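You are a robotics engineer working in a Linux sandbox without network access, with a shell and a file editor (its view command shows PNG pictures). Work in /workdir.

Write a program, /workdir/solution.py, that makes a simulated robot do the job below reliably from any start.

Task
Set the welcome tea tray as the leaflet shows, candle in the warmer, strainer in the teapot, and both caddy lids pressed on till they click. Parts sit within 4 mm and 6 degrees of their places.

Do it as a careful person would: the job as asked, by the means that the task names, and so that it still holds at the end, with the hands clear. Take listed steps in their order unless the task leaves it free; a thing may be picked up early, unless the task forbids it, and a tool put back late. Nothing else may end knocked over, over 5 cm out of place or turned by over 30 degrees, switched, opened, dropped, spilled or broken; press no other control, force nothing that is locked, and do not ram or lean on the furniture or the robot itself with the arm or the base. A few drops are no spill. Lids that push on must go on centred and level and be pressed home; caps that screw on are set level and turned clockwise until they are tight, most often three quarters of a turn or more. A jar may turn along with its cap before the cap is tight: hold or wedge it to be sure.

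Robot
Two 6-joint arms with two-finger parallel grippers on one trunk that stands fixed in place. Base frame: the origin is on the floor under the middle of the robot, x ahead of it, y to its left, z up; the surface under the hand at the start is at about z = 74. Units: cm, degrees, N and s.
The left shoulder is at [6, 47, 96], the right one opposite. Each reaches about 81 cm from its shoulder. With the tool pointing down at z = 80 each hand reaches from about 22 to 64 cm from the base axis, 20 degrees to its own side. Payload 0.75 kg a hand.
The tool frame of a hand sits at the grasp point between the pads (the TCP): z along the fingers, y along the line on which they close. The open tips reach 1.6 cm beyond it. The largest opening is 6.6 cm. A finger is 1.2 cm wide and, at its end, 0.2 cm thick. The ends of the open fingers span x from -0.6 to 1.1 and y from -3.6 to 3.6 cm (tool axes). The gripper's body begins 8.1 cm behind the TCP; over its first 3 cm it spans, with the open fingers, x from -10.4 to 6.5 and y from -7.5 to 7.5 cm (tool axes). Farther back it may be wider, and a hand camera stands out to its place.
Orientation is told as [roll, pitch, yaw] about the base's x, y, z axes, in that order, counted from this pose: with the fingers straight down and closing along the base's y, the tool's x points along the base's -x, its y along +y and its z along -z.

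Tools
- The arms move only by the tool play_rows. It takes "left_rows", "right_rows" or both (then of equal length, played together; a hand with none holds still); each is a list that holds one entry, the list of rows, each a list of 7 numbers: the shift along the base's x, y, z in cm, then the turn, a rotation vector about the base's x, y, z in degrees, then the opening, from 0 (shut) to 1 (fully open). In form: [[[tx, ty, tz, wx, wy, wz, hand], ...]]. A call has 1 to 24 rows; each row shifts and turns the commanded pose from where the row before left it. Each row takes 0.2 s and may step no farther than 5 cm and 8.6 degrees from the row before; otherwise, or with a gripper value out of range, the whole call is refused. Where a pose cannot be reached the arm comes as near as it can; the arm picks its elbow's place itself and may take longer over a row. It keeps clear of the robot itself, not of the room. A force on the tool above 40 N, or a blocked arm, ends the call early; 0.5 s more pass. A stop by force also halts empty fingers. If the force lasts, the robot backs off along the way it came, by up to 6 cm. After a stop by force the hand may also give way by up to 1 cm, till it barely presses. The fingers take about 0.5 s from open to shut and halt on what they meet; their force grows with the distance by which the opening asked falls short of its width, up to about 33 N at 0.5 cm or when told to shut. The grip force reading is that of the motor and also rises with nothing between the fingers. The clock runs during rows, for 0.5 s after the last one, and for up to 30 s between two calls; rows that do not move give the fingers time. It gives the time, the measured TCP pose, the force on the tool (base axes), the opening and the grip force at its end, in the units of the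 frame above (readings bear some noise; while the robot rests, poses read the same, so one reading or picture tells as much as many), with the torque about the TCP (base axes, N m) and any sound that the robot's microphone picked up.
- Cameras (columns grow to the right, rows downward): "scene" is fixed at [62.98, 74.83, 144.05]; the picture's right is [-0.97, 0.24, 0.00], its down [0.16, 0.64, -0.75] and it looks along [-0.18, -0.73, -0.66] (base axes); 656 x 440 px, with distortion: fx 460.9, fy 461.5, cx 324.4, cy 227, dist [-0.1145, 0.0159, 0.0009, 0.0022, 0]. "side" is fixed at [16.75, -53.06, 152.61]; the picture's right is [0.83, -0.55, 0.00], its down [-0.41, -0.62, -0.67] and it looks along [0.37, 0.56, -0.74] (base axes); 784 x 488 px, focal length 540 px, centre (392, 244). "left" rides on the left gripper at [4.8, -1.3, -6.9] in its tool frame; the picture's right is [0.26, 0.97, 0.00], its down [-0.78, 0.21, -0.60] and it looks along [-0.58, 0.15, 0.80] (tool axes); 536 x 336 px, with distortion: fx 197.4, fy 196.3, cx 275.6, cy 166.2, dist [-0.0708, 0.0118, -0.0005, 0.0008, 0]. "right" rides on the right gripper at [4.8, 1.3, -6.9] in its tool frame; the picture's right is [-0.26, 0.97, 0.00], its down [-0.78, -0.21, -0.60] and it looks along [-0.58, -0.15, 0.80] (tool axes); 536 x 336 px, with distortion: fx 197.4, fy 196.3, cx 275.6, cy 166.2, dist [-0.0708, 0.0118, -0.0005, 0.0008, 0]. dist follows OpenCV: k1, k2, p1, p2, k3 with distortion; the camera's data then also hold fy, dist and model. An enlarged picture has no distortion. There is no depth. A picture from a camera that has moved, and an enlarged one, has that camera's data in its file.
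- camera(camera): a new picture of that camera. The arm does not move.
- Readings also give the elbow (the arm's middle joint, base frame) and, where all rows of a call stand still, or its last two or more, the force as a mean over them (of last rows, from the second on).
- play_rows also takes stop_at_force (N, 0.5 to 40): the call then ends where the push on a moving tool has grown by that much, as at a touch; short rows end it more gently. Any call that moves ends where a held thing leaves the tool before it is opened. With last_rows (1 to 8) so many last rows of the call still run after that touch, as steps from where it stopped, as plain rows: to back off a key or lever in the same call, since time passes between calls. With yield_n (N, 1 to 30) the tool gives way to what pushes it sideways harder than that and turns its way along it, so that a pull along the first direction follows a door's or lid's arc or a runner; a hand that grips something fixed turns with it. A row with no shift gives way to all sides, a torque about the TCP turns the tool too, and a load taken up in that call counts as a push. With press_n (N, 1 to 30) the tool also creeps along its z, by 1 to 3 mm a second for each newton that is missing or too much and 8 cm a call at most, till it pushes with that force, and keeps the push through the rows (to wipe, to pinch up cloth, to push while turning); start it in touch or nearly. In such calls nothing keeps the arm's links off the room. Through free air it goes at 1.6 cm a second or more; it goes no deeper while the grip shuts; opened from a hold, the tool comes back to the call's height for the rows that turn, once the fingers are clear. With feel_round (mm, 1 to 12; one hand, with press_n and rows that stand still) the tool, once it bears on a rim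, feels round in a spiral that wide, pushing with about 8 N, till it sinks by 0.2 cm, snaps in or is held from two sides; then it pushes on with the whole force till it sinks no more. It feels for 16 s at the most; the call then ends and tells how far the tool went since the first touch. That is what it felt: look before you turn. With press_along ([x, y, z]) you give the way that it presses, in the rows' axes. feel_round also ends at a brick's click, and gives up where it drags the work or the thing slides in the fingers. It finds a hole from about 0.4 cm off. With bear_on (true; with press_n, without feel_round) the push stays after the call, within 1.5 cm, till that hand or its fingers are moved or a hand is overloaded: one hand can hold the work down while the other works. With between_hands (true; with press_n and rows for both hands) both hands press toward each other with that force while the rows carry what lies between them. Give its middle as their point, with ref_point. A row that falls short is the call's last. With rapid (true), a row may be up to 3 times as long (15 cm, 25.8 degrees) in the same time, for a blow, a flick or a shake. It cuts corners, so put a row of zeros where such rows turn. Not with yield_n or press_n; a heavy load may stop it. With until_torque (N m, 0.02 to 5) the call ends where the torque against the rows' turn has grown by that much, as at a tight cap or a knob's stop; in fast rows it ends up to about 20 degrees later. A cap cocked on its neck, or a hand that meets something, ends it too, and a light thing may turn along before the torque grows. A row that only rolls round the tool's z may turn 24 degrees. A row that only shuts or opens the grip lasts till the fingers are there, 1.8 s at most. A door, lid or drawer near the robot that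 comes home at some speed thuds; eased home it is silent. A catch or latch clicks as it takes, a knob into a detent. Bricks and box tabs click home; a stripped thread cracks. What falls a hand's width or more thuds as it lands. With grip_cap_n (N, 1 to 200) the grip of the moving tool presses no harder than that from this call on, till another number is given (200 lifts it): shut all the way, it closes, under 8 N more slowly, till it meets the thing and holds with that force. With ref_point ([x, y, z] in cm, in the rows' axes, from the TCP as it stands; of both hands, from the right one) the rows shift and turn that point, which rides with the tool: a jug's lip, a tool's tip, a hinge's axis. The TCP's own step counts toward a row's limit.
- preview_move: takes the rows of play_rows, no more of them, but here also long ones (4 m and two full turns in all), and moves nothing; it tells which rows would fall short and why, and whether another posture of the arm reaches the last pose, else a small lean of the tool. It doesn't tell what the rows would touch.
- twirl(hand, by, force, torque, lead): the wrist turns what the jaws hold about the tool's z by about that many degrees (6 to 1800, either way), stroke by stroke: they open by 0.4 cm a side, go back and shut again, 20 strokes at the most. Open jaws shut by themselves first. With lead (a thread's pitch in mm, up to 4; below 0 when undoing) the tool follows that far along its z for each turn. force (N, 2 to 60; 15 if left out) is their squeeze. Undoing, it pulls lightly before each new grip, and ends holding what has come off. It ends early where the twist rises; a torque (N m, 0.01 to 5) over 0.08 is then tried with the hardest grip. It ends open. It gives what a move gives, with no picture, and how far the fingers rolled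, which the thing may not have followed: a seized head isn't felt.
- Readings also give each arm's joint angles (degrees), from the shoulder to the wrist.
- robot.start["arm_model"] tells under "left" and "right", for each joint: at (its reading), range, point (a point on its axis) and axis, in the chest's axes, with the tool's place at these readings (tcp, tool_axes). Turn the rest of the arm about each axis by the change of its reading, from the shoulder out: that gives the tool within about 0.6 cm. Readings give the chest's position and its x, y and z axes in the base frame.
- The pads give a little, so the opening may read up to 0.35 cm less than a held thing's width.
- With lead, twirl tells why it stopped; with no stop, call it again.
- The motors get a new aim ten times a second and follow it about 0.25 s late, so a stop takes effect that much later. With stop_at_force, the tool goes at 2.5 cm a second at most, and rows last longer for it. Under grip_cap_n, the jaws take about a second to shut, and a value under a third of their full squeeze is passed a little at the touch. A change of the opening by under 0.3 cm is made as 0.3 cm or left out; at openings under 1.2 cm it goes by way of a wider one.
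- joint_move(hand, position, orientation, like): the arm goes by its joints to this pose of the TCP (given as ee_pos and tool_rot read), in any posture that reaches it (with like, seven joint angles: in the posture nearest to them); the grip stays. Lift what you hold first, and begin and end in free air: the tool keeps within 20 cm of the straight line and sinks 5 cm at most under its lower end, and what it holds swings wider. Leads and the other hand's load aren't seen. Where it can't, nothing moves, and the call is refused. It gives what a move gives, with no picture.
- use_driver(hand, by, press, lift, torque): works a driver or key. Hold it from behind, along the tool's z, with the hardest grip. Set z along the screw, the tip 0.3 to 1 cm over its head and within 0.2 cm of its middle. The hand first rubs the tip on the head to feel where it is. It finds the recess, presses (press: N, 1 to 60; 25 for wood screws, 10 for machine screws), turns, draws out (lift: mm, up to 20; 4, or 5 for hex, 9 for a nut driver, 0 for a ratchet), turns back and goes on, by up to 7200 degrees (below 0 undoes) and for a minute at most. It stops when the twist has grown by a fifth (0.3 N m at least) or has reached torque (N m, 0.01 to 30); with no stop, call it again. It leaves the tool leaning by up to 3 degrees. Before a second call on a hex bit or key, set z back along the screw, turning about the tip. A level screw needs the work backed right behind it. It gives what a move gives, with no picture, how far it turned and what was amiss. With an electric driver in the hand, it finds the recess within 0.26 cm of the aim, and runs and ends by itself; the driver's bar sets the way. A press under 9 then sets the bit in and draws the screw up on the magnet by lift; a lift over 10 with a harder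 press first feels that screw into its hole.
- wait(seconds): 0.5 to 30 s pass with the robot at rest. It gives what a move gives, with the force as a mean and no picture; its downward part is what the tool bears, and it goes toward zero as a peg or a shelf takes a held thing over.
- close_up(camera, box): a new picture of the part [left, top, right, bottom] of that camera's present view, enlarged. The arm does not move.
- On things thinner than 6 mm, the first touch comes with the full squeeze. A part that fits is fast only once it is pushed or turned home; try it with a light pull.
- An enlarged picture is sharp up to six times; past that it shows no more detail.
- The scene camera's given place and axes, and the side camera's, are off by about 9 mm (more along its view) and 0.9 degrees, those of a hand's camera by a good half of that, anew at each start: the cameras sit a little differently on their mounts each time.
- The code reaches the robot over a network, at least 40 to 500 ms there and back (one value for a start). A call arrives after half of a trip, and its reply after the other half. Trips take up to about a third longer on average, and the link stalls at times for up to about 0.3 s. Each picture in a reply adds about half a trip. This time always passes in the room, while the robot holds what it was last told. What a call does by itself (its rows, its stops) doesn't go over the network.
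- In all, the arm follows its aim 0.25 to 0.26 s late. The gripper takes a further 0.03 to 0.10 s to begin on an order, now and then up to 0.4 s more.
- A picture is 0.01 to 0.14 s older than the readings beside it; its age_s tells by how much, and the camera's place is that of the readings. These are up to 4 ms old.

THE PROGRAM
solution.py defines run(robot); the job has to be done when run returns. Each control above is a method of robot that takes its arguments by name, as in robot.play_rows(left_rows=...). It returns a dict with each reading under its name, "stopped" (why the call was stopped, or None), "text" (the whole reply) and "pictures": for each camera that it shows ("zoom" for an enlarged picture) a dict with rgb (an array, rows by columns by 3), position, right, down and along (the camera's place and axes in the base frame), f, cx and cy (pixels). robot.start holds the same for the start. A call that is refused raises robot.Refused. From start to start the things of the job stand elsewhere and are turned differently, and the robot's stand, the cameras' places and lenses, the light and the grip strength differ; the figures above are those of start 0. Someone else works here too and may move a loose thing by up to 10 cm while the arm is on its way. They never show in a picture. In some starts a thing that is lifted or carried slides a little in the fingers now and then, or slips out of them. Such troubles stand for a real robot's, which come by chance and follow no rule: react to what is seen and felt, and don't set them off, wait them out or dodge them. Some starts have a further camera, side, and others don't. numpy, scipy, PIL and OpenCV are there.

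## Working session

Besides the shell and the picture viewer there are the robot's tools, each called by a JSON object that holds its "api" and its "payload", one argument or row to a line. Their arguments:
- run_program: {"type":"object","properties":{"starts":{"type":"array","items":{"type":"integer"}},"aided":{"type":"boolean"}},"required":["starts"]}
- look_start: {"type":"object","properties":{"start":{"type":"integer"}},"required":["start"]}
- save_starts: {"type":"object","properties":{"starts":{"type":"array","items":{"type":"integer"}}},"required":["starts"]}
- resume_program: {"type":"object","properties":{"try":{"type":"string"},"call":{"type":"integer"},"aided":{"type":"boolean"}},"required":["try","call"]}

Start 0 reads:
t: 0.0
left_ee_pos: [38.41, 16.27, 98.02]
left_tool_rot: [0.8, 1.0, -0.2]
left_contact_force: [0.3, -0.9, -0.2]
left_torque: [-0.01, -0.02, -0.01]
left_width: 6.6
left_grip_force: 0.0
left_joint angles: [43.4, 19.1, 0.0, 79.4, 0.1, 82.8, 43.1]
left_elbow: [17.2, 36.4, 122.42]
right_ee_pos: [36.75, -19.72, 97.66]
right_tool_rot: [-0.8, 0.9, 0.2]
right_contact_force: [-0.7, -0.4, 0.3]
right_torque: [-0.01, 0.05, 0.02]
right_width: 6.6
right_grip_force: 0.0
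right_joint angles: [41.6, 12.3, 0.0, 90.1, 0.0, 78.9, 41.3]
right_elbow: [15.1, -38.9, 124.0]
chest position: [0.01, 0.01, 96.01]
chest axes: [[1.0, 0.0, 0.0], [0.0, 1.0, 0.0], [0.0, 0.0, 1.0]]
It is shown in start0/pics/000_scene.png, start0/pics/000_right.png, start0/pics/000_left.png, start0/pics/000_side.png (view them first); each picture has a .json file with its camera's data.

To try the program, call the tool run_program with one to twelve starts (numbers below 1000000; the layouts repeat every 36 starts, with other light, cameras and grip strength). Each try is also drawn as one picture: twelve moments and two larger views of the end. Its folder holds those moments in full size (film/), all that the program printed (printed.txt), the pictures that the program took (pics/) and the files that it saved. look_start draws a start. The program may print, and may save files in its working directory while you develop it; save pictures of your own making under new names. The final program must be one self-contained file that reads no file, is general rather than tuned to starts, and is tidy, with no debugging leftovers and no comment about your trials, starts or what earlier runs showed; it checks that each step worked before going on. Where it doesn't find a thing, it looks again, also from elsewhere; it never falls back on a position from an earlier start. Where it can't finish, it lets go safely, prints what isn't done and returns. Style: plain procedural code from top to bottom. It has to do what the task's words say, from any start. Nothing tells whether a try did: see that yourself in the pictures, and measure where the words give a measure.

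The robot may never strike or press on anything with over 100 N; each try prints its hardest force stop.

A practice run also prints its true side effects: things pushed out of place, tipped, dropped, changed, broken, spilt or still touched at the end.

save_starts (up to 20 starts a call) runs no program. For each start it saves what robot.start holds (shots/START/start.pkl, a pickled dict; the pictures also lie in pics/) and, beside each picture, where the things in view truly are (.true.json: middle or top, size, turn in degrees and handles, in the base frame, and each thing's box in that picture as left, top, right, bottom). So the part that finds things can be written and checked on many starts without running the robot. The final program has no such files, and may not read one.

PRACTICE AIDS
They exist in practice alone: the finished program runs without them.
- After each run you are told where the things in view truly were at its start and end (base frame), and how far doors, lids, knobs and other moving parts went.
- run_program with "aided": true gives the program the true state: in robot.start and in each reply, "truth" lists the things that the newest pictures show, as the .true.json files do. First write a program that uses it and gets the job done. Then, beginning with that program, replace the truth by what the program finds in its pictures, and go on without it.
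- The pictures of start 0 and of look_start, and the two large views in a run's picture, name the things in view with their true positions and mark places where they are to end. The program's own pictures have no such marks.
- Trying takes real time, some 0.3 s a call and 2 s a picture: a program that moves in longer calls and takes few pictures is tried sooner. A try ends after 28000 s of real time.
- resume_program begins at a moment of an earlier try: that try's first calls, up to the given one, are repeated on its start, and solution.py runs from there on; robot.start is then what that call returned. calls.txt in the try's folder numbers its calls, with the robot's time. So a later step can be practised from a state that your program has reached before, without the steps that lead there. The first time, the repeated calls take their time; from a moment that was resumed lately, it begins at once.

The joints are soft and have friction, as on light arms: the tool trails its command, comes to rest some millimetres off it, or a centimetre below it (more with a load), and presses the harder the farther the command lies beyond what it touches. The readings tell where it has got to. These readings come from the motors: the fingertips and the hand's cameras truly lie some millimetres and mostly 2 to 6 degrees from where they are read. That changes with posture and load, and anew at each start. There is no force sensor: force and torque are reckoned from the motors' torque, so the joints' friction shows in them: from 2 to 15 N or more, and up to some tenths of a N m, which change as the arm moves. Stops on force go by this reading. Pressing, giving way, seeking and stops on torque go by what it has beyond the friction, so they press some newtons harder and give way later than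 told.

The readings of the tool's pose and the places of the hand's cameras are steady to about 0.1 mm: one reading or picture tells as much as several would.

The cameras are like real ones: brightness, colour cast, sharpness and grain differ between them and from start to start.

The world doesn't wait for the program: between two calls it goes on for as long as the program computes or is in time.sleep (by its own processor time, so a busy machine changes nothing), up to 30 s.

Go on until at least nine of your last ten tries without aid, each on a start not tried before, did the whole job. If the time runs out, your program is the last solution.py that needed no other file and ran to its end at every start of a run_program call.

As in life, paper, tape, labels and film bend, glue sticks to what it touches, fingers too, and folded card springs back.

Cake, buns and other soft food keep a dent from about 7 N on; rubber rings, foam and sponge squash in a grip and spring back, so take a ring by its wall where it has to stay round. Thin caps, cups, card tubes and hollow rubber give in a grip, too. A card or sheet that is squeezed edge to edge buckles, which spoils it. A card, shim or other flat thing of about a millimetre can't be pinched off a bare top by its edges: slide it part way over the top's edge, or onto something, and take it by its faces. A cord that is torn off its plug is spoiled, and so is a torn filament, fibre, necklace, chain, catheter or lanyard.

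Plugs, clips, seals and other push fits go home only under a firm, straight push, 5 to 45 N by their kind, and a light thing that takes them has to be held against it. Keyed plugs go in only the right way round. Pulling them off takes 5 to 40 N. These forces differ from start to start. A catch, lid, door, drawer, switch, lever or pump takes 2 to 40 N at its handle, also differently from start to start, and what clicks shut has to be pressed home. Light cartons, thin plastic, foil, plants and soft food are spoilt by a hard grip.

```bash
cd /workdir; ls -laR . | head -50; for f in start0/pics/*.json; do echo $f; cat $f; echo; done; nproc; free -g; python3 -V
```

```text
.:
total 16
drwxr-xr-x  4 agent agent 4096 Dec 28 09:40 .
drwxr-xr-x 22 root  root  4096 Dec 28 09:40 ..
drwxr-xr-x  2 agent agent 4096 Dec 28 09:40 pics
drwxr-xr-x  3 agent agent 4096 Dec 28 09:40 start0

./pics:
total 8
drwxr-xr-x 2 agent agent 4096 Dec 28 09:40 .
drwxr-xr-x 4 agent agent 4096 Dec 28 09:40 ..

./start0:
total 12
drwxr-xr-x 3 agent agent 4096 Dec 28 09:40 .
drwxr-xr-x 4 agent agent 4096 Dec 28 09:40 ..
drwxr-xr-x 2 agent agent 4096 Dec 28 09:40 pics

./start0/pics:
total 1404
drwxr-xr-x 2 agent agent   4096 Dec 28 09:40 .
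drwxr-xr-x 3 agent agent   4096 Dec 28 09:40 ..
-rw-r--r-- 1 agent agent    275 Jan  1  1970 000_left.json
-rw-r--r-- 1 agent agent 232328 Jan  1  1970 000_left.png
-rw-r--r-- 1 agent agent    278 Jan  1  1970 000_right.json
-rw-r--r-- 1 agent agent 229173 Jan  1  1970 000_right.png
-rw-r--r-- 1 agent agent    274 Jan  1  1970 000_scene.json
-rw-r--r-- 1 agent agent 398046 Jan  1  1970 000_scene.png
-rw-r--r-- 1 agent agent    196 Jan  1  1970 000_side.json
-rw-r--r-- 1 agent agent 546706 Jan  1  1970 000_side.png
start0/pics/000_left.json
{"position": [33.72, 14.97, 105.05], "right": [-0.2522, 0.9676, 0.0166], "down": [0.7853, 0.1947, 0.5877], "along": [0.5654, 0.1612, -0.8089], "f": 197.4, "cx": 275.6, "cy": 166.2, "fy": 196.3, "dist": [-0.0708, 0.0118, -0.0005, 0.0008, 0], "model": "radial", "age_s": 0.034}
start0/pics/000_right.json
{"position": [32.05, -18.33, 104.61], "right": [0.2526, 0.9674, -0.0172], "down": [0.7849, -0.1945, 0.5884], "along": [0.5658, -0.1621, -0.8085], "f": 197.4, "cx": 275.6, "cy": 166.2, "fy": 196.3, "dist": [-0.0708, 0.0118, -0.0005, 0.0008, 0], "model": "radial", "age_s": 0.045}
start0/pics/000_scene.json
{"position": [62.98, 74.83, 144.05], "right": [-0.9705, 0.2409, 0.0], "down": [0.1584, 0.6383, -0.7533], "along": [-0.1815, -0.7312, -0.6576], "f": 460.9, "cx": 324.4, "cy": 227.0, "fy": 461.5, "dist": [-0.1145, 0.0159, 0.0009, 0.0022, 0], "model": "radial", "age_s": 0.019}
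start0/pics/000_side.json
{"position": [16.75, -53.06, 152.61], "right": [0.8335, -0.5525, 0.0], "down": [-0.4089, -0.617, -0.6724], "along": [0.3715, 0.5605, -0.7402], "f": 539.8, "cx": 392.0, "cy": 244.0, "age_s": 0.036}
2
               total        used        free      shared  buff/cache   available
Mem:               3           0           3           0           0           3
Swap:              0           0           0
Python 3.13.15
```

View /workdir/start0/pics/000_scene.png

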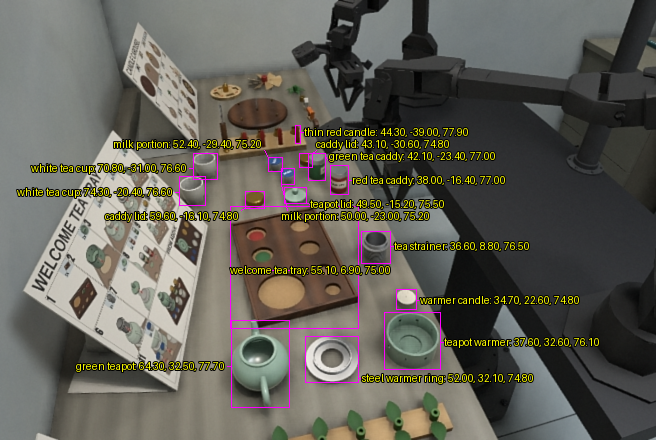

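View /workdir/start0/pics/000_side.png

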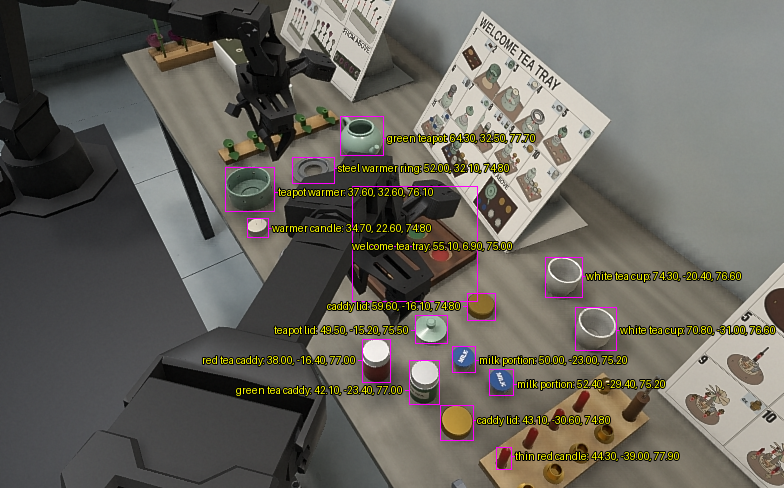

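View /workdir/start0/pics/000_left.png

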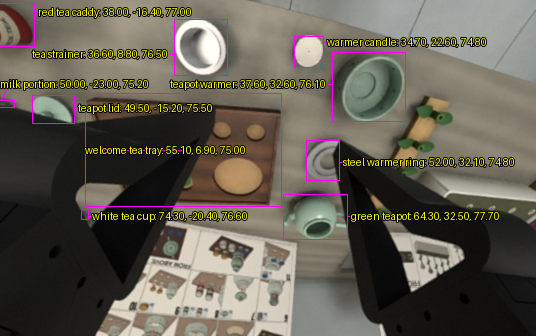

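View /workdir/start0/pics/000_right.png

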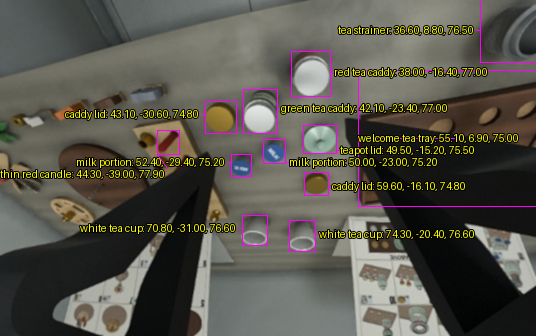

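{"api": "save_starts", "payload": {
  "starts": [0,1,2,3,4,5,6,7,8,9,10,11,12,13,14,15,16,17,18,19]
}}

```text
shots/0: start.pkl, pics/000_scene.true.json, pics/000_right.true.json, pics/000_left.true.json, pics/000_side.true.json
shots/1: start.pkl, pics/000_scene.true.json, pics/000_right.true.json, pics/000_left.true.json, pics/000_side.true.json
shots/2: start.pkl, pics/000_scene.true.json, pics/000_right.true.json, pics/000_left.true.json, pics/000_side.true.json
shots/3: start.pkl, pics/000_scene.true.json, pics/000_right.true.json, pics/000_left.true.json, pics/000_side.true.json
shots/4: start.pkl, pics/000_scene.true.json, pics/000_right.true.json, pics/000_left.true.json, pics/000_side.true.json
shots/5: start.pkl, pics/000_scene.true.json, pics/000_right.true.json, pics/000_left.true.json, pics/000_side.true.json
shots/6: start.pkl, pics/000_scene.true.json, pics/000_right.true.json, pics/000_left.true.json, pics/000_side.true.json
shots/7: start.pkl, pics/000_scene.true.json, pics/000_right.true.json, pics/000_left.true.json, pics/000_side.true.json
shots/8: start.pkl, pics/000_scene.true.json, pics/000_right.true.json, pics/000_left.true.json, pics/000_side.true.json
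shots/9: start.pkl, pics/000_scene.true.json, pics/000_right.true.json, pics/000_left.true.json, pics/000_side.true.json
shots/10: start.pkl, pics/000_scene.true.json, pics/000_right.true.json, pics/000_left.true.json, pics/000_side.true.json
shots/11: start.pkl, pics/000_scene.true.json, pics/000_right.true.json, pics/000_left.true.json, pics/000_side.true.json
shots/12: start.pkl, pics/000_scene.true.json, pics/000_right.true.json, pics/000_left.true.json, pics/000_side.true.json
shots/13: start.pkl, pics/000_scene.true.json, pics/000_right.true.json, pics/000_left.true.json, pics/000_side.true.json
shots/14: start.pkl, pics/000_scene.true.json, pics/000_right.true.json, pics/000_left.true.json, pics/000_side.true.json
shots/15: start.pkl, pics/000_scene.true.json, pics/000_right.true.json, pics/000_left.true.json, pics/000_side.true.json
shots/16: start.pkl, pics/000_scene.true.json, pics/000_right.true.json, pics/000_left.true.json, pics/000_side.true.json
shots/17: start.pkl, pics/000_scene.true.json, pics/000_right.true.json, pics/000_left.true.json, pics/000_side.true.json
shots/18: start.pkl, pics/000_scene.true.json, pics/000_right.true.json, pics/000_left.true.json, pics/000_side.true.json
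shots/19: start.pkl, pics/000_scene.true.json, pics/000_right.true.json, pics/000_left.true.json, pics/000_side.true.json
```

```bash
cd /workdir; ls; ls shots/0 shots/0/pics; cat shots/0/pics/000_scene.true.json; python3 -c "
import pickle
d=pickle.load(open('shots/0/start.pkl','rb'))
for k,v in d.items():
    if k=='pictures':
        for c,p in v.items(): print(c,{a:(b if a!='rgb' else b.shape) for a,b in p.items()})
    else: print(k,repr(v))
"
```

```text
pics
shots
start0
shots/0:
pics
start.pkl

shots/0/pics:
000_left.json
000_left.png
000_left.true.json
000_right.json
000_right.png
000_right.true.json
000_scene.json
000_scene.png
000_scene.true.json
000_side.json
000_side.png
000_side.true.json
{"time_s": 0.0, "things": [{"name": "welcome tea tray", "centre": [55.1, 6.9, 75.0], "size": [29.2, 20.2, 2.1], "yaw": -85.0, "tilt": 0, "foot_top_z": [74.0, 76.1], "box": [230, 206, 358, 328]}, {"name": "teapot warmer", "centre": [37.6, 32.6, 76.1], "size": [9.2, 9.2, 4.2], "yaw": 144.0, "tilt": 0, "foot_top_z": [74.0, 78.2], "box": [384, 312, 440, 369]}, {"name": "warmer candle", "centre": [34.7, 22.6, 74.8], "size": [3.8, 3.8, 1.6], "yaw": -84.0, "tilt": 0, "foot_top_z": [74.0, 75.6], "box": [396, 289, 416, 309]}, {"name": "steel warmer ring", "centre": [52.0, 32.1, 74.8], "size": [9.2, 9.2, 1.7], "yaw": -78.0, "tilt": 0, "foot_top_z": [74.0, 75.7], "box": [305, 336, 358, 382]}, {"name": "green teapot", "centre": [64.3, 32.5, 77.7], "size": [15.5, 9.6, 7.4], "yaw": 90.0, "tilt": 0, "foot_top_z": [74.0, 81.4], "box": [231, 320, 289, 407]}, {"name": "tea strainer", "centre": [36.6, 8.8, 76.5], "size": [6.0, 6.0, 5.0], "yaw": 107.0, "tilt": 0, "foot_top_z": [74.0, 79.0], "box": [361, 231, 390, 263]}, {"name": "teapot lid", "centre": [49.5, -15.2, 75.5], "size": [5.4, 5.4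, 3.1], "yaw": 125.0, "tilt": 0, "foot_top_z": [74.0, 77.1], "box": [284, 187, 306, 203]}, {"name": "white tea cup", "centre": [74.3, -20.4, 76.6], "size": [5.8, 5.7, 5.2], "yaw": -106.0, "tilt": 0, "foot_top_z": [74.0, 79.2], "box": [179, 176, 205, 205]}, {"name": "white tea cup", "centre": [70.8, -31.0, 76.6], "size": [5.8, 5.7, 5.2], "yaw": 100.0, "tilt": 0, "foot_top_z": [74.0, 79.2], "box": [193, 153, 217, 179]}, {"name": "milk portion", "centre": [52.4, -29.4, 75.2], "size": [3.4, 3.4, 2.5], "yaw": -109.0, "tilt": 0, "foot_top_z": [74.0, 76.5], "box": [268, 157, 282, 171]}, {"name": "milk portion", "centre": [50.0, -23.0, 75.2], "size": [3.4, 3.4, 2.5], "yaw": 27.0, "tilt": 0, "foot_top_z": [74.0, 76.5], "box": [281, 168, 294, 184]}, {"name": "green tea caddy", "centre": [42.1, -23.4, 77.0], "size": [4.4, 4.4, 6.0], "yaw": -92.0, "tilt": 0, "foot_top_z": [74.0, 80.0], "box": [308, 153, 325, 180]}, {"name": "red tea caddy", "centre": [38.0, -16.4, 77.0], "size": [4.4, 4.4, 6.0], "yaw": 148.0, "tilt": 0, "foot_top_z": [74.0, 80.0], "box": [330, 165, 348, 194]}, {"name": "caddy lid", "centre": [43.1, -30.6, 74.8], "size": [4.8, 4.8, 1.6], "yaw": -140.0, "tilt": 0, "foot_top_z": [74.0, 75.6], "box": [299, 153, 312, 167]}, {"name": "caddy lid", "centre": [59.6, -16.1, 74.8], "size": [4.8, 4.8, 1.6], "yaw": -30.0, "tilt": 0, "foot_top_z": [74.0, 75.6], "box": [245, 191, 264, 208]}, {"name": "thin red candle", "centre": [44.3, -39.0, 77.9], "size": [1.3, 1.3, 6.2], "yaw": 90.0, "tilt": 0, "foot_top_z": [74.8, 81.0], "box": [295, 125, 300, 143]}]}stopped None
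text 't: 0.0\nleft_ee_pos: [38.41, 16.27, 98.02]\nleft_tool_rot: [0.8, 1.0, -0.2]\nleft_contact_force: [0.3, -0.9, -0.2]\nleft_torque: [-0.01, -0.02, -0.01]\nleft_width: 6.6\nleft_grip_force: 0.0\nleft_joint angles: [43.4, 19.1, 0.0, 79.4, 0.1, 82.8, 43.1]\nleft_elbow: [17.2, 36.4, 122.42]\nright_ee_pos: [36.75, -19.72, 97.66]\nright_tool_rot: [-0.8, 0.9, 0.2]\nright_contact_force: [-0.7, -0.4, 0.3]\nright_torque: [-0.01, 0.05, 0.02]\nright_width: 6.6\nright_grip_force: 0.0\nright_joint angles: [41.6, 12.3, 0.0, 90.1, 0.0, 78.9, 41.3]\nright_elbow: [15.1, -38.9, 124.0]\nchest position: [0.01, 0.01, 96.01]\nchest axes: [[1.0, 0.0, 0.0], [0.0, 1.0, 0.0], [0.0, 0.0, 1.0]]'
t 0.0
left_ee_pos [38.41, 16.27, 98.02]
left_tool_rot [0.8, 1.0, -0.2]
left_contact_force [0.3, -0.9, -0.2]
left_torque [-0.01, -0.02, -0.01]
left_width 6.6
left_grip_force 0.0
left_joint angles [43.4, 19.1, 0.0, 79.4, 0.1, 82.8, 43.1]
left_elbow [17.2, 36.4, 122.42]
right_ee_pos [36.75, -19.72, 97.66]
right_tool_rot [-0.8, 0.9, 0.2]
right_contact_force [-0.7, -0.4, 0.3]
right_torque [-0.01, 0.05, 0.02]
right_width 6.6
right_grip_force 0.0
right_joint angles [41.6, 12.3, 0.0, 90.1, 0.0, 78.9, 41.3]
right_elbow [15.1, -38.9, 124.0]
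chest position [0.01, 0.01, 96.01]
chest axes [[1.0, 0.0, 0.0], [0.0, 1.0, 0.0], [0.0, 0.0, 1.0]]
scene {'position': array([ 62.98,  74.83, 144.05]), 'right': array([-0.9705,  0.2409,  0.    ]), 'down': array([ 0.1584,  0.6383, -0.7533]), 'along': array([-0.1815, -0.7312, -0.6576]), 'f': 460.9, 'cx': 324.4, 'cy': 227.0, 'fy': 461.5, 'dist': array([-0.1145,  0.0159,  0.0009,  0.0022,  0.    ]), 'model': 'radial', 'age_s': 0.019, 'rgb': (440, 656, 3)}
right {'position': array([ 32.05, -18.33, 104.61]), 'right': array([ 0.2526,  0.9674, -0.0172]), 'down': array([ 0.7849, -0.1945,  0.5884]), 'along': array([ 0.5658, -0.1621, -0.8085]), 'f': 197.4, 'cx': 275.6, 'cy': 166.2, 'fy': 196.3, 'dist': array([-0.0708,  0.0118, -0.0005,  0.0008,  0.    ]), 'model': 'radial', 'age_s': 0.045, 'rgb': (336, 536, 3)}
left {'position': array([ 33.72,  14.97, 105.05]), 'right': array([-0.2522,  0.9676,  0.0166]), 'down': array([0.7853, 0.1947, 0.5877]), 'along': array([ 0.5654,  0.1612, -0.8089]), 'f': 197.4, 'cx': 275.6, 'cy': 166.2, 'fy': 196.3, 'dist': array([-0.0708,  0.0118, -0.0005,  0.0008,  0.    ]), 'model': 'radial', 'age_s': 0.034, 'rgb': (336, 536, 3)}
side {'position': array([ 16.75, -53.06, 152.61]), 'right': array([ 0.8335, -0.5525,  0.    ]), 'down': array([-0.4089, -0.617 , -0.6724]), 'along': array([ 0.3715,  0.5605, -0.7402]), 'f': 539.8, 'cx': 392.0, 'cy': 244.0, 'age_s': 0.036, 'rgb': (488, 784, 3)}
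arm_model {'left': {'at': [43.43, 19.06, 0.0, 79.4, 0.1, 82.81, 43.15], 'range': [[-175.0, 175.0], [-104.0, 70.0], [0.0, 0.0], [2.0, 178.0], [-175.0, 175.0], [-105.0, 126.0], [-175.0, 175.0]], 'point': [[6.0, 47.0, -4.81], [6.0, 47.0, 0.0], [6.0, 47.0, 0.0], [17.2, 36.39, 26.41], [31.57, 22.79, 23.47], [38.75, 15.99, 21.99], [38.57, 16.14, 11.52]], 'axis': [[0.0, 0.0, -1.0], [0.6875, 0.7262, 0.0], [0.0, 0.0, 0.0], [0.6875, 0.7262, 0.0], [-0.7183, 0.68, 0.1472], [0.6873, 0.7264, -0.0018], [0.0173, -0.014, 0.9998]], 'slides': [False, False, False, False, False, False, False], 'tcp': [38.41, 16.27, 2.02], 'tool_axes': [[-0.9999, 0.0039, 0.0166], [0.0041, 0.9999, 0.0139], [-0.0165, 0.014, -0.9998]]}, 'right': {'at': [41.58, 12.32, 0.0, 90.05, 0.04, 78.86, 41.33], 'range': [[-175.0, 175.0], [-104.0, 70.0], [0.0, 0.0], [2.0, 178.0], [-175.0, 175.0], [-105.0, 126.0], [-175.0, 175.0]], 'point': [[6.0, -47.0, -4.8], [6.0, -47.0, 0.0], [6.0, -47.0, 0.0], [15.14, -38.89, 28.04], [29.76, -25.93, 23.75], [37.06, -19.44, 21.61], [36.89, -19.59, 11.14]], 'axis': [[0.0, 0.0, 1.0], [-0.6636, 0.7481, 0.0], [0.0, 0.0, 0.0], [-0.6636, 0.7481, 0.0], [0.7307, 0.6482, -0.2143], [-0.6635, 0.7482, 0.0007], [-0.0166, -0.0138, -0.9998]], 'slides': [False, False, False, False, False, False, False], 'tcp': [36.74, -19.72, 1.64], 'tool_axes': [[-0.9999, -0.0032, 0.0159], [-0.0034, 0.9999, -0.0137], [-0.0159, -0.0138, -0.9998]]}}
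```

{"api": "save_starts", "payload": {
  "starts": [20,21,22,23,24,25,26,27,28,29,30,31,32,33,34,35]
}}

```text
shots/20: start.pkl, pics/000_scene.true.json, pics/000_right.true.json, pics/000_left.true.json, pics/000_side.true.json
shots/21: start.pkl, pics/000_scene.true.json, pics/000_right.true.json, pics/000_left.true.json, pics/000_side.true.json
shots/22: start.pkl, pics/000_scene.true.json, pics/000_right.true.json, pics/000_left.true.json, pics/000_side.true.json
shots/23: start.pkl, pics/000_scene.true.json, pics/000_right.true.json, pics/000_left.true.json, pics/000_side.true.json
shots/24: start.pkl, pics/000_scene.true.json, pics/000_right.true.json, pics/000_left.true.json, pics/000_side.true.json
shots/25: start.pkl, pics/000_scene.true.json, pics/000_right.true.json, pics/000_left.true.json, pics/000_side.true.json
shots/26: start.pkl, pics/000_scene.true.json, pics/000_right.true.json, pics/000_left.true.json, pics/000_side.true.json
shots/27: start.pkl, pics/000_scene.true.json, pics/000_right.true.json, pics/000_left.true.json, pics/000_side.true.json
shots/28: start.pkl, pics/000_scene.true.json, pics/000_right.true.json, pics/000_left.true.json, pics/000_side.true.json
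shots/29: start.pkl, pics/000_scene.true.json, pics/000_right.true.json, pics/000_left.true.json, pics/000_side.true.json
shots/30: start.pkl, pics/000_scene.true.json, pics/000_right.true.json, pics/000_left.true.json, pics/000_side.true.json
shots/31: start.pkl, pics/000_scene.true.json, pics/000_right.true.json, pics/000_left.true.json, pics/000_side.true.json
shots/32: start.pkl, pics/000_scene.true.json, pics/000_right.true.json, pics/000_left.true.json, pics/000_side.true.json
shots/33: start.pkl, pics/000_scene.true.json, pics/000_right.true.json, pics/000_left.true.json, pics/000_side.true.json
shots/34: start.pkl, pics/000_scene.true.json, pics/000_right.true.json, pics/000_left.true.json, pics/000_side.true.json
shots/35: start.pkl, pics/000_scene.true.json, pics/000_right.true.json, pics/000_left.true.json, pics/000_side.true.json
```

```bash
cd /workdir; cat > solution.py <<'EOF'
import numpy as np
from PIL import Image
def run(robot):
    print(list(robot.start["pictures"]))
    for i,(cam,box) in enumerate([("side",[410,5,615,255]),("side",[440,20,560,120]),("side",[500,70,615,200]),("side",[410,80,520,170]),("side",[440,130,570,255]),("scene",[20,130,215,395])]):
        r = robot.close_up(camera=cam, box=box)
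        print(r["text"], {k:(v if k!='rgb' else v.shape) for k,v in r["pictures"]["zoom"].items()})
    r = robot.close_up(camera="left", box=[100,225,310,336])
    print(r["text"], {k:(v if k!='rgb' else v.shape) for k,v in r["pictures"]["zoom"].items()})
    print([m for m in dir(robot) if not m.startswith('_')])
EOF
cat > mont.py <<'EOF'
import sys
from PIL import Image, ImageDraw
def mont(files,out,cols=3,w=None,labels=None):
    ims=[Image.open(f).convert('RGB') if isinstance(f,str) else f for f in files]
    if w: ims=[i.resize((w,int(i.height*w/i.width)),Image.LANCZOS) for i in ims]
    W=max(i.width for i in ims);H=max(i.height for i in ims)
    rows=(len(ims)+cols-1)//cols
    M=Image.new('RGB',(W*cols,H*rows))
    d=ImageDraw.Draw(M)
    for k,i in enumerate(ims):
        M.paste(i,((k%cols)*W,(k//cols)*H))
        l=labels[k] if labels else (files[k] if isinstance(files[k],str) else str(k))
        d.text(((k%cols)*W+3,(k//cols)*H+3),l,fill=(255,255,0))
    M.save(out)
if __name__=='__main__':
    mont(sys.argv[4:],sys.argv[1],int(sys.argv[2]),int(sys.argv[3]) or None)
EOF
python3 mont.py /tmp/m.png 3 0 shots/{1,2,3,4,5,6,7,8,9}/pics/000_scene.png
```

```text
(no output)
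```

{"api": "run_program", "payload": {
  "starts": [0]
}}

```text
start 0: the program ran to its end; ended at 3 s after 7 calls; force stops 0; side effects: none; picture: runs/003_start0/film.png
truly, at the start (base frame, cm): welcome tea tray middle [55.1, 6.9, 75.0], turned -85.0 degrees; teapot warmer middle [37.6, 32.6, 76.1], turned 144.0 degrees; warmer candle middle [34.7, 22.6, 74.8], turned -84.0 degrees; steel warmer ring middle [52.0, 32.1, 74.8], turned -78.0 degrees; green teapot middle [64.3, 32.5, 77.7], turned 90.0 degrees; tea strainer middle [36.6, 8.8, 76.5], turned 107.0 degrees; teapot lid middle [49.5, -15.2, 75.5], turned 125.0 degrees; white tea cup middle [74.3, -20.4, 76.6], turned -106.0 degrees; white tea cup middle [70.8, -31.0, 76.6], turned 100.0 degrees; milk portion middle [52.4, -29.4, 75.2], turned -109.0 degrees; milk portion middle [50.0, -23.0, 75.2], turned 27.0 degrees; green tea caddy middle [42.1, -23.4, 77.0], turned -92.0 degrees; red tea caddy middle [38.0, -16.4, 77.0], turned 148.0 degrees; caddy lid middle [43.1, -30.6, 74.8], turned -140.0 degrees; caddy lid middle [59.6, -16.1, 74.8], turned -30.0 degrees; thin red candle middle [44.3, -39.0, 77.9], turned 90.0 degrees
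truly, at the end (base frame, cm): welcome tea tray middle [55.1, 6.9, 75.0], turned -85.0 degrees; teapot warmer middle [37.6, 32.6, 76.1], turned 144.0 degrees; warmer candle middle [34.7, 22.6, 74.8], turned -84.0 degrees; steel warmer ring middle [52.0, 32.1, 74.8], turned -78.0 degrees; green teapot middle [64.3, 32.5, 77.7], turned 90.0 degrees; tea strainer middle [36.6, 8.8, 76.5], turned 107.0 degrees; teapot lid middle [49.5, -15.2, 75.5], turned 125.0 degrees; white tea cup middle [74.3, -20.4, 76.6], turned -106.0 degrees; white tea cup middle [70.8, -31.0, 76.6], turned 100.0 degrees; milk portion middle [52.4, -29.4, 75.2], turned -109.0 degrees; milk portion middle [50.0, -23.0, 75.2], turned 27.0 degrees; green tea caddy middle [42.1, -23.4, 77.0], turned -92.0 degrees; red tea caddy middle [38.0, -16.4, 77.0], turned 148.0 degrees; caddy lid middle [43.1, -30.6, 74.8], turned -140.0 degrees; caddy lid middle [59.6, -16.1, 74.8], turned -30.0 degrees; thin red candle middle [44.3, -39.0, 77.9], turned 90.0 degrees
['scene', 'right', 'left', 'side']
1.95 times; it has an f, cx and cy of its own {'position': array([ 16.75, -53.06, 152.61]), 'right': array([ 0.8335, -0.5525,  0.    ]), 'down': array([-0.4089, -0.617 , -0.6724]), 'along': array([ 0.3715,  0.5605, -0.7402]), 'f': 1053.7, 'cx': 156.8, 'cy': 466.5, 'age_s': 0.026, 'rgb': (488, 784, 3)}
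4.88 times; it has an f, cx and cy of its own {'position': array([ 16.75, -53.06, 152.61]), 'right': array([ 0.8335, -0.5525,  0.    ]), 'down': array([-0.4089, -0.617 , -0.6724]), 'along': array([ 0.3715,  0.5605, -0.7402]), 'f': 2634.3, 'cx': -135.0, 'cy': 1093.1, 'age_s': 0.032, 'rgb': (488, 784, 3)}
3.75 times; it has an f, cx and cy of its own {'position': array([ 16.75, -53.06, 152.61]), 'right': array([ 0.8335, -0.5525,  0.    ]), 'down': array([-0.4089, -0.617 , -0.6724]), 'along': array([ 0.3715,  0.5605, -0.7402]), 'f': 2026.4, 'cx': -229.3, 'cy': 653.2, 'age_s': 0.036, 'rgb': (488, 784, 3)}
5.42 times; it has an f, cx and cy of its own {'position': array([ 16.75, -53.06, 152.61]), 'right': array([ 0.8335, -0.5525,  0.    ]), 'down': array([-0.4089, -0.617 , -0.6724]), 'along': array([ 0.3715,  0.5605, -0.7402]), 'f': 2927.0, 'cx': -3.8, 'cy': 889.2, 'age_s': 0.029, 'rgb': (488, 784, 3)}
3.90 times; it has an f, cx and cy of its own {'position': array([ 16.75, -53.06, 152.61]), 'right': array([ 0.8335, -0.5525,  0.    ]), 'down': array([-0.4089, -0.617 , -0.6724]), 'along': array([ 0.3715,  0.5605, -0.7402]), 'f': 2107.4, 'cx': -49.2, 'cy': 445.1, 'age_s': 0.012, 'rgb': (488, 784, 3)}
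1.56 times; it has an f, cx and cy of its own {'position': array([ 62.98,  74.83, 144.05]), 'right': array([-0.9705,  0.2409,  0.    ]), 'down': array([ 0.1584,  0.6383, -0.7533]), 'along': array([-0.1815, -0.7312, -0.6576]), 'f': 720.7, 'cx': 584.5, 'cy': 161.7, 'age_s': 0.043, 'rgb': (444, 656, 3)}
2.33 times; it has an f, cx and cy of its own {'position': array([ 33.7 ,  15.01, 105.06]), 'right': array([-0.2522,  0.9675,  0.0197]), 'down': array([0.7871, 0.1932, 0.586 ]), 'along': array([ 0.5631,  0.1633, -0.8101]), 'f': 459.4, 'cx': 451.8, 'cy': -117.3, 'age_s': 0.038, 'rgb': (332, 536, 3)}
['Refused', 'start']
```

View /tmp/m.png

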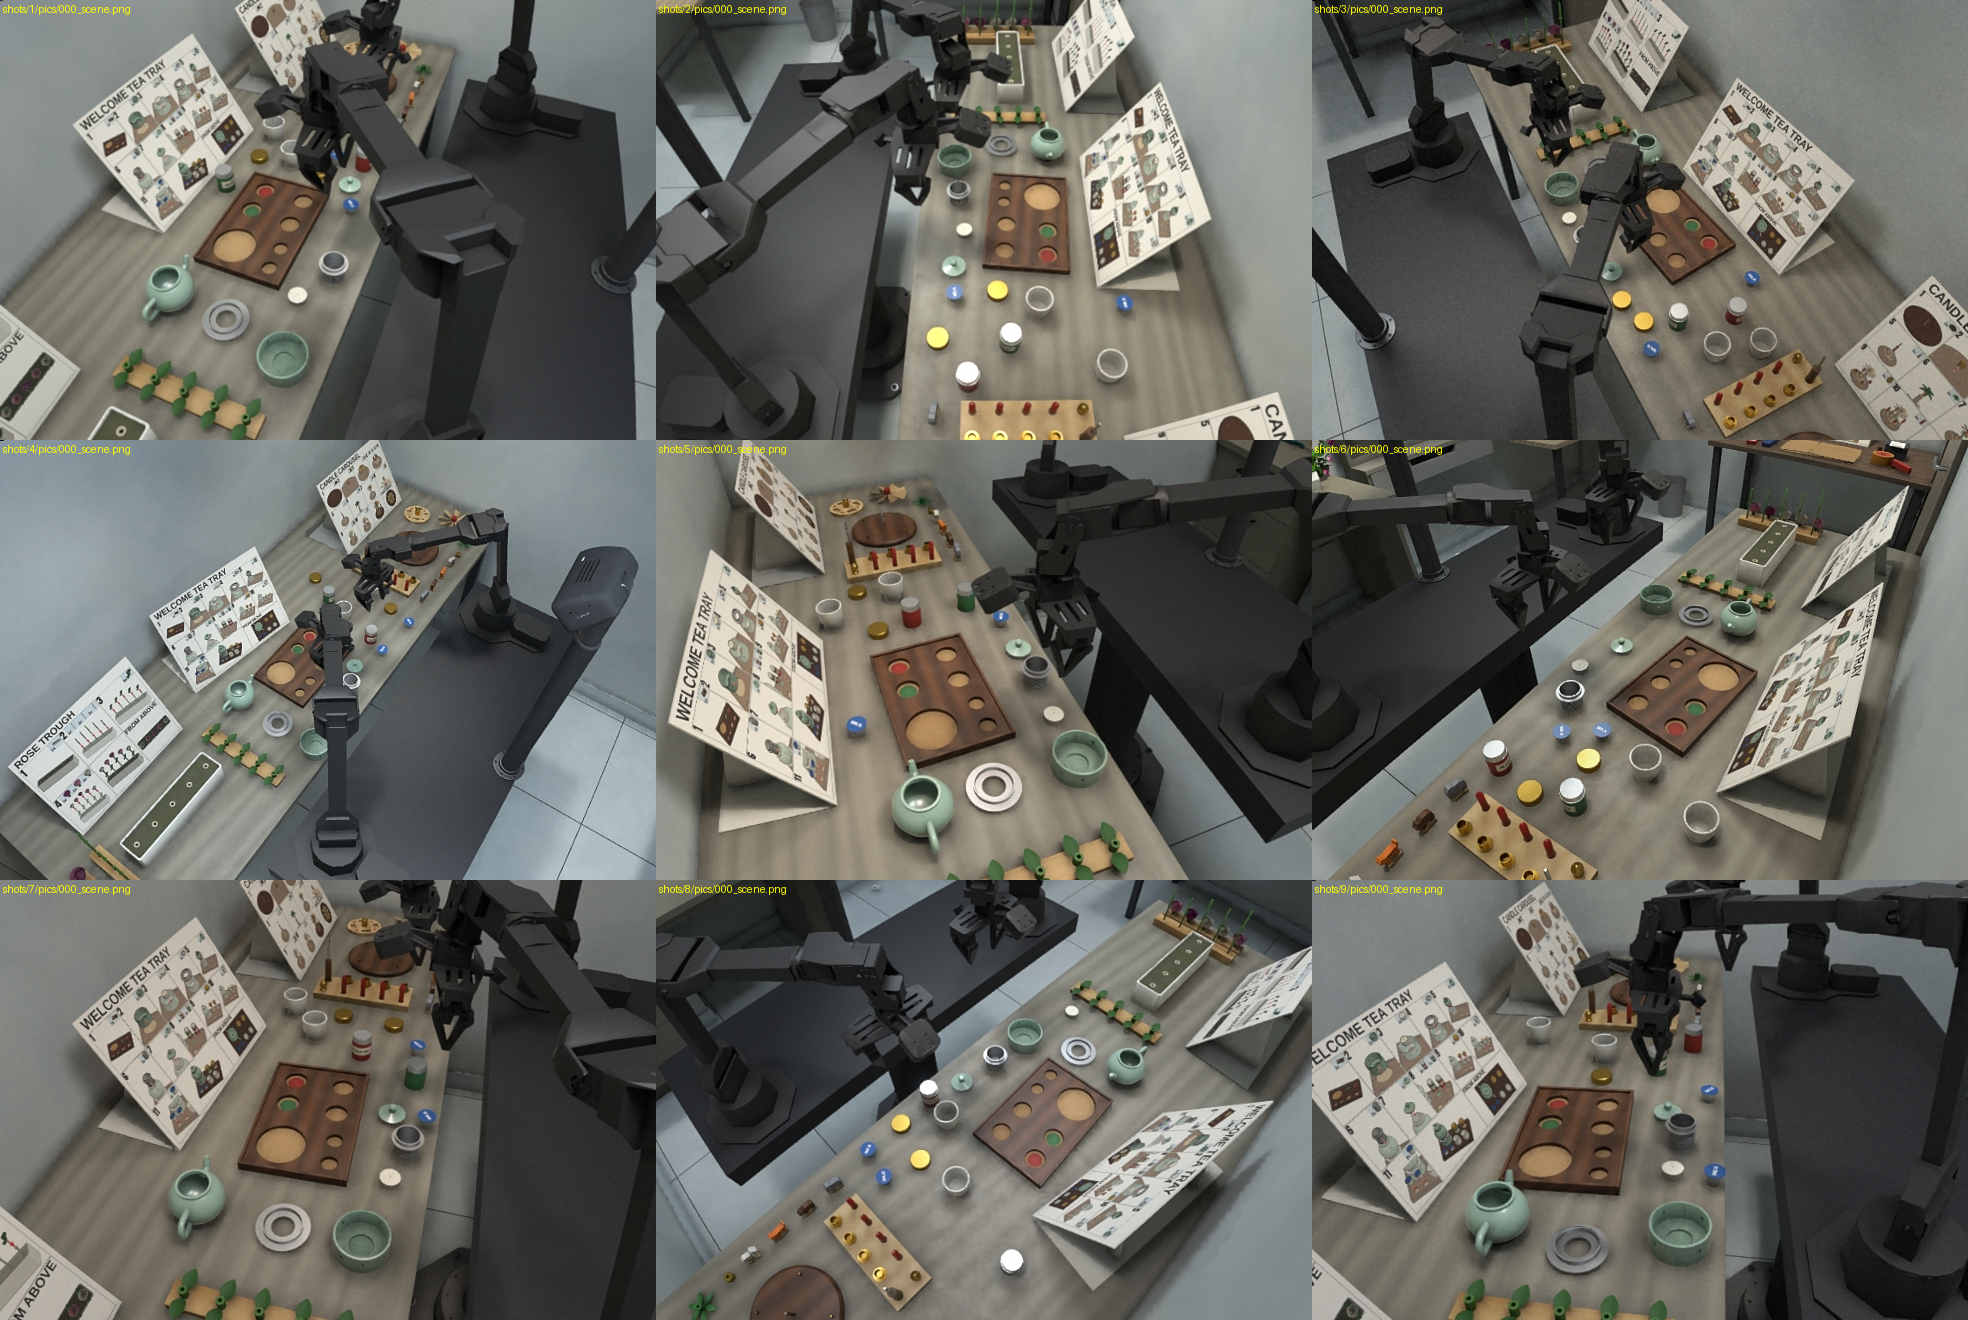

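```bash
cd /workdir; ls runs/003_start0 runs/003_start0/pics; cat runs/003_start0/calls.txt; python3 mont.py /tmp/m.png 2 0 runs/003_start0/pics/00{2,3,4,5}_zoom.png
```

```text
runs/003_start0:
calls.txt
film
film.png
pics
printed.txt
solution.py

runs/003_start0/pics:
000_left.json
000_left.png
000_right.json
000_right.png
000_scene.json
000_scene.png
000_side.json
000_side.png
001_zoom.json
001_zoom.png
002_zoom.json
002_zoom.png
003_zoom.json
003_zoom.png
004_zoom.json
004_zoom.png
005_zoom.json
005_zoom.png
006_zoom.json
006_zoom.png
007_zoom.json
007_zoom.png
1 0.2 s close_up
2 0.6 s close_up
3 1.1 s close_up
4 1.6 s close_up
5 2.0 s close_up
6 2.5 s close_up
7 3.0 s close_up
```

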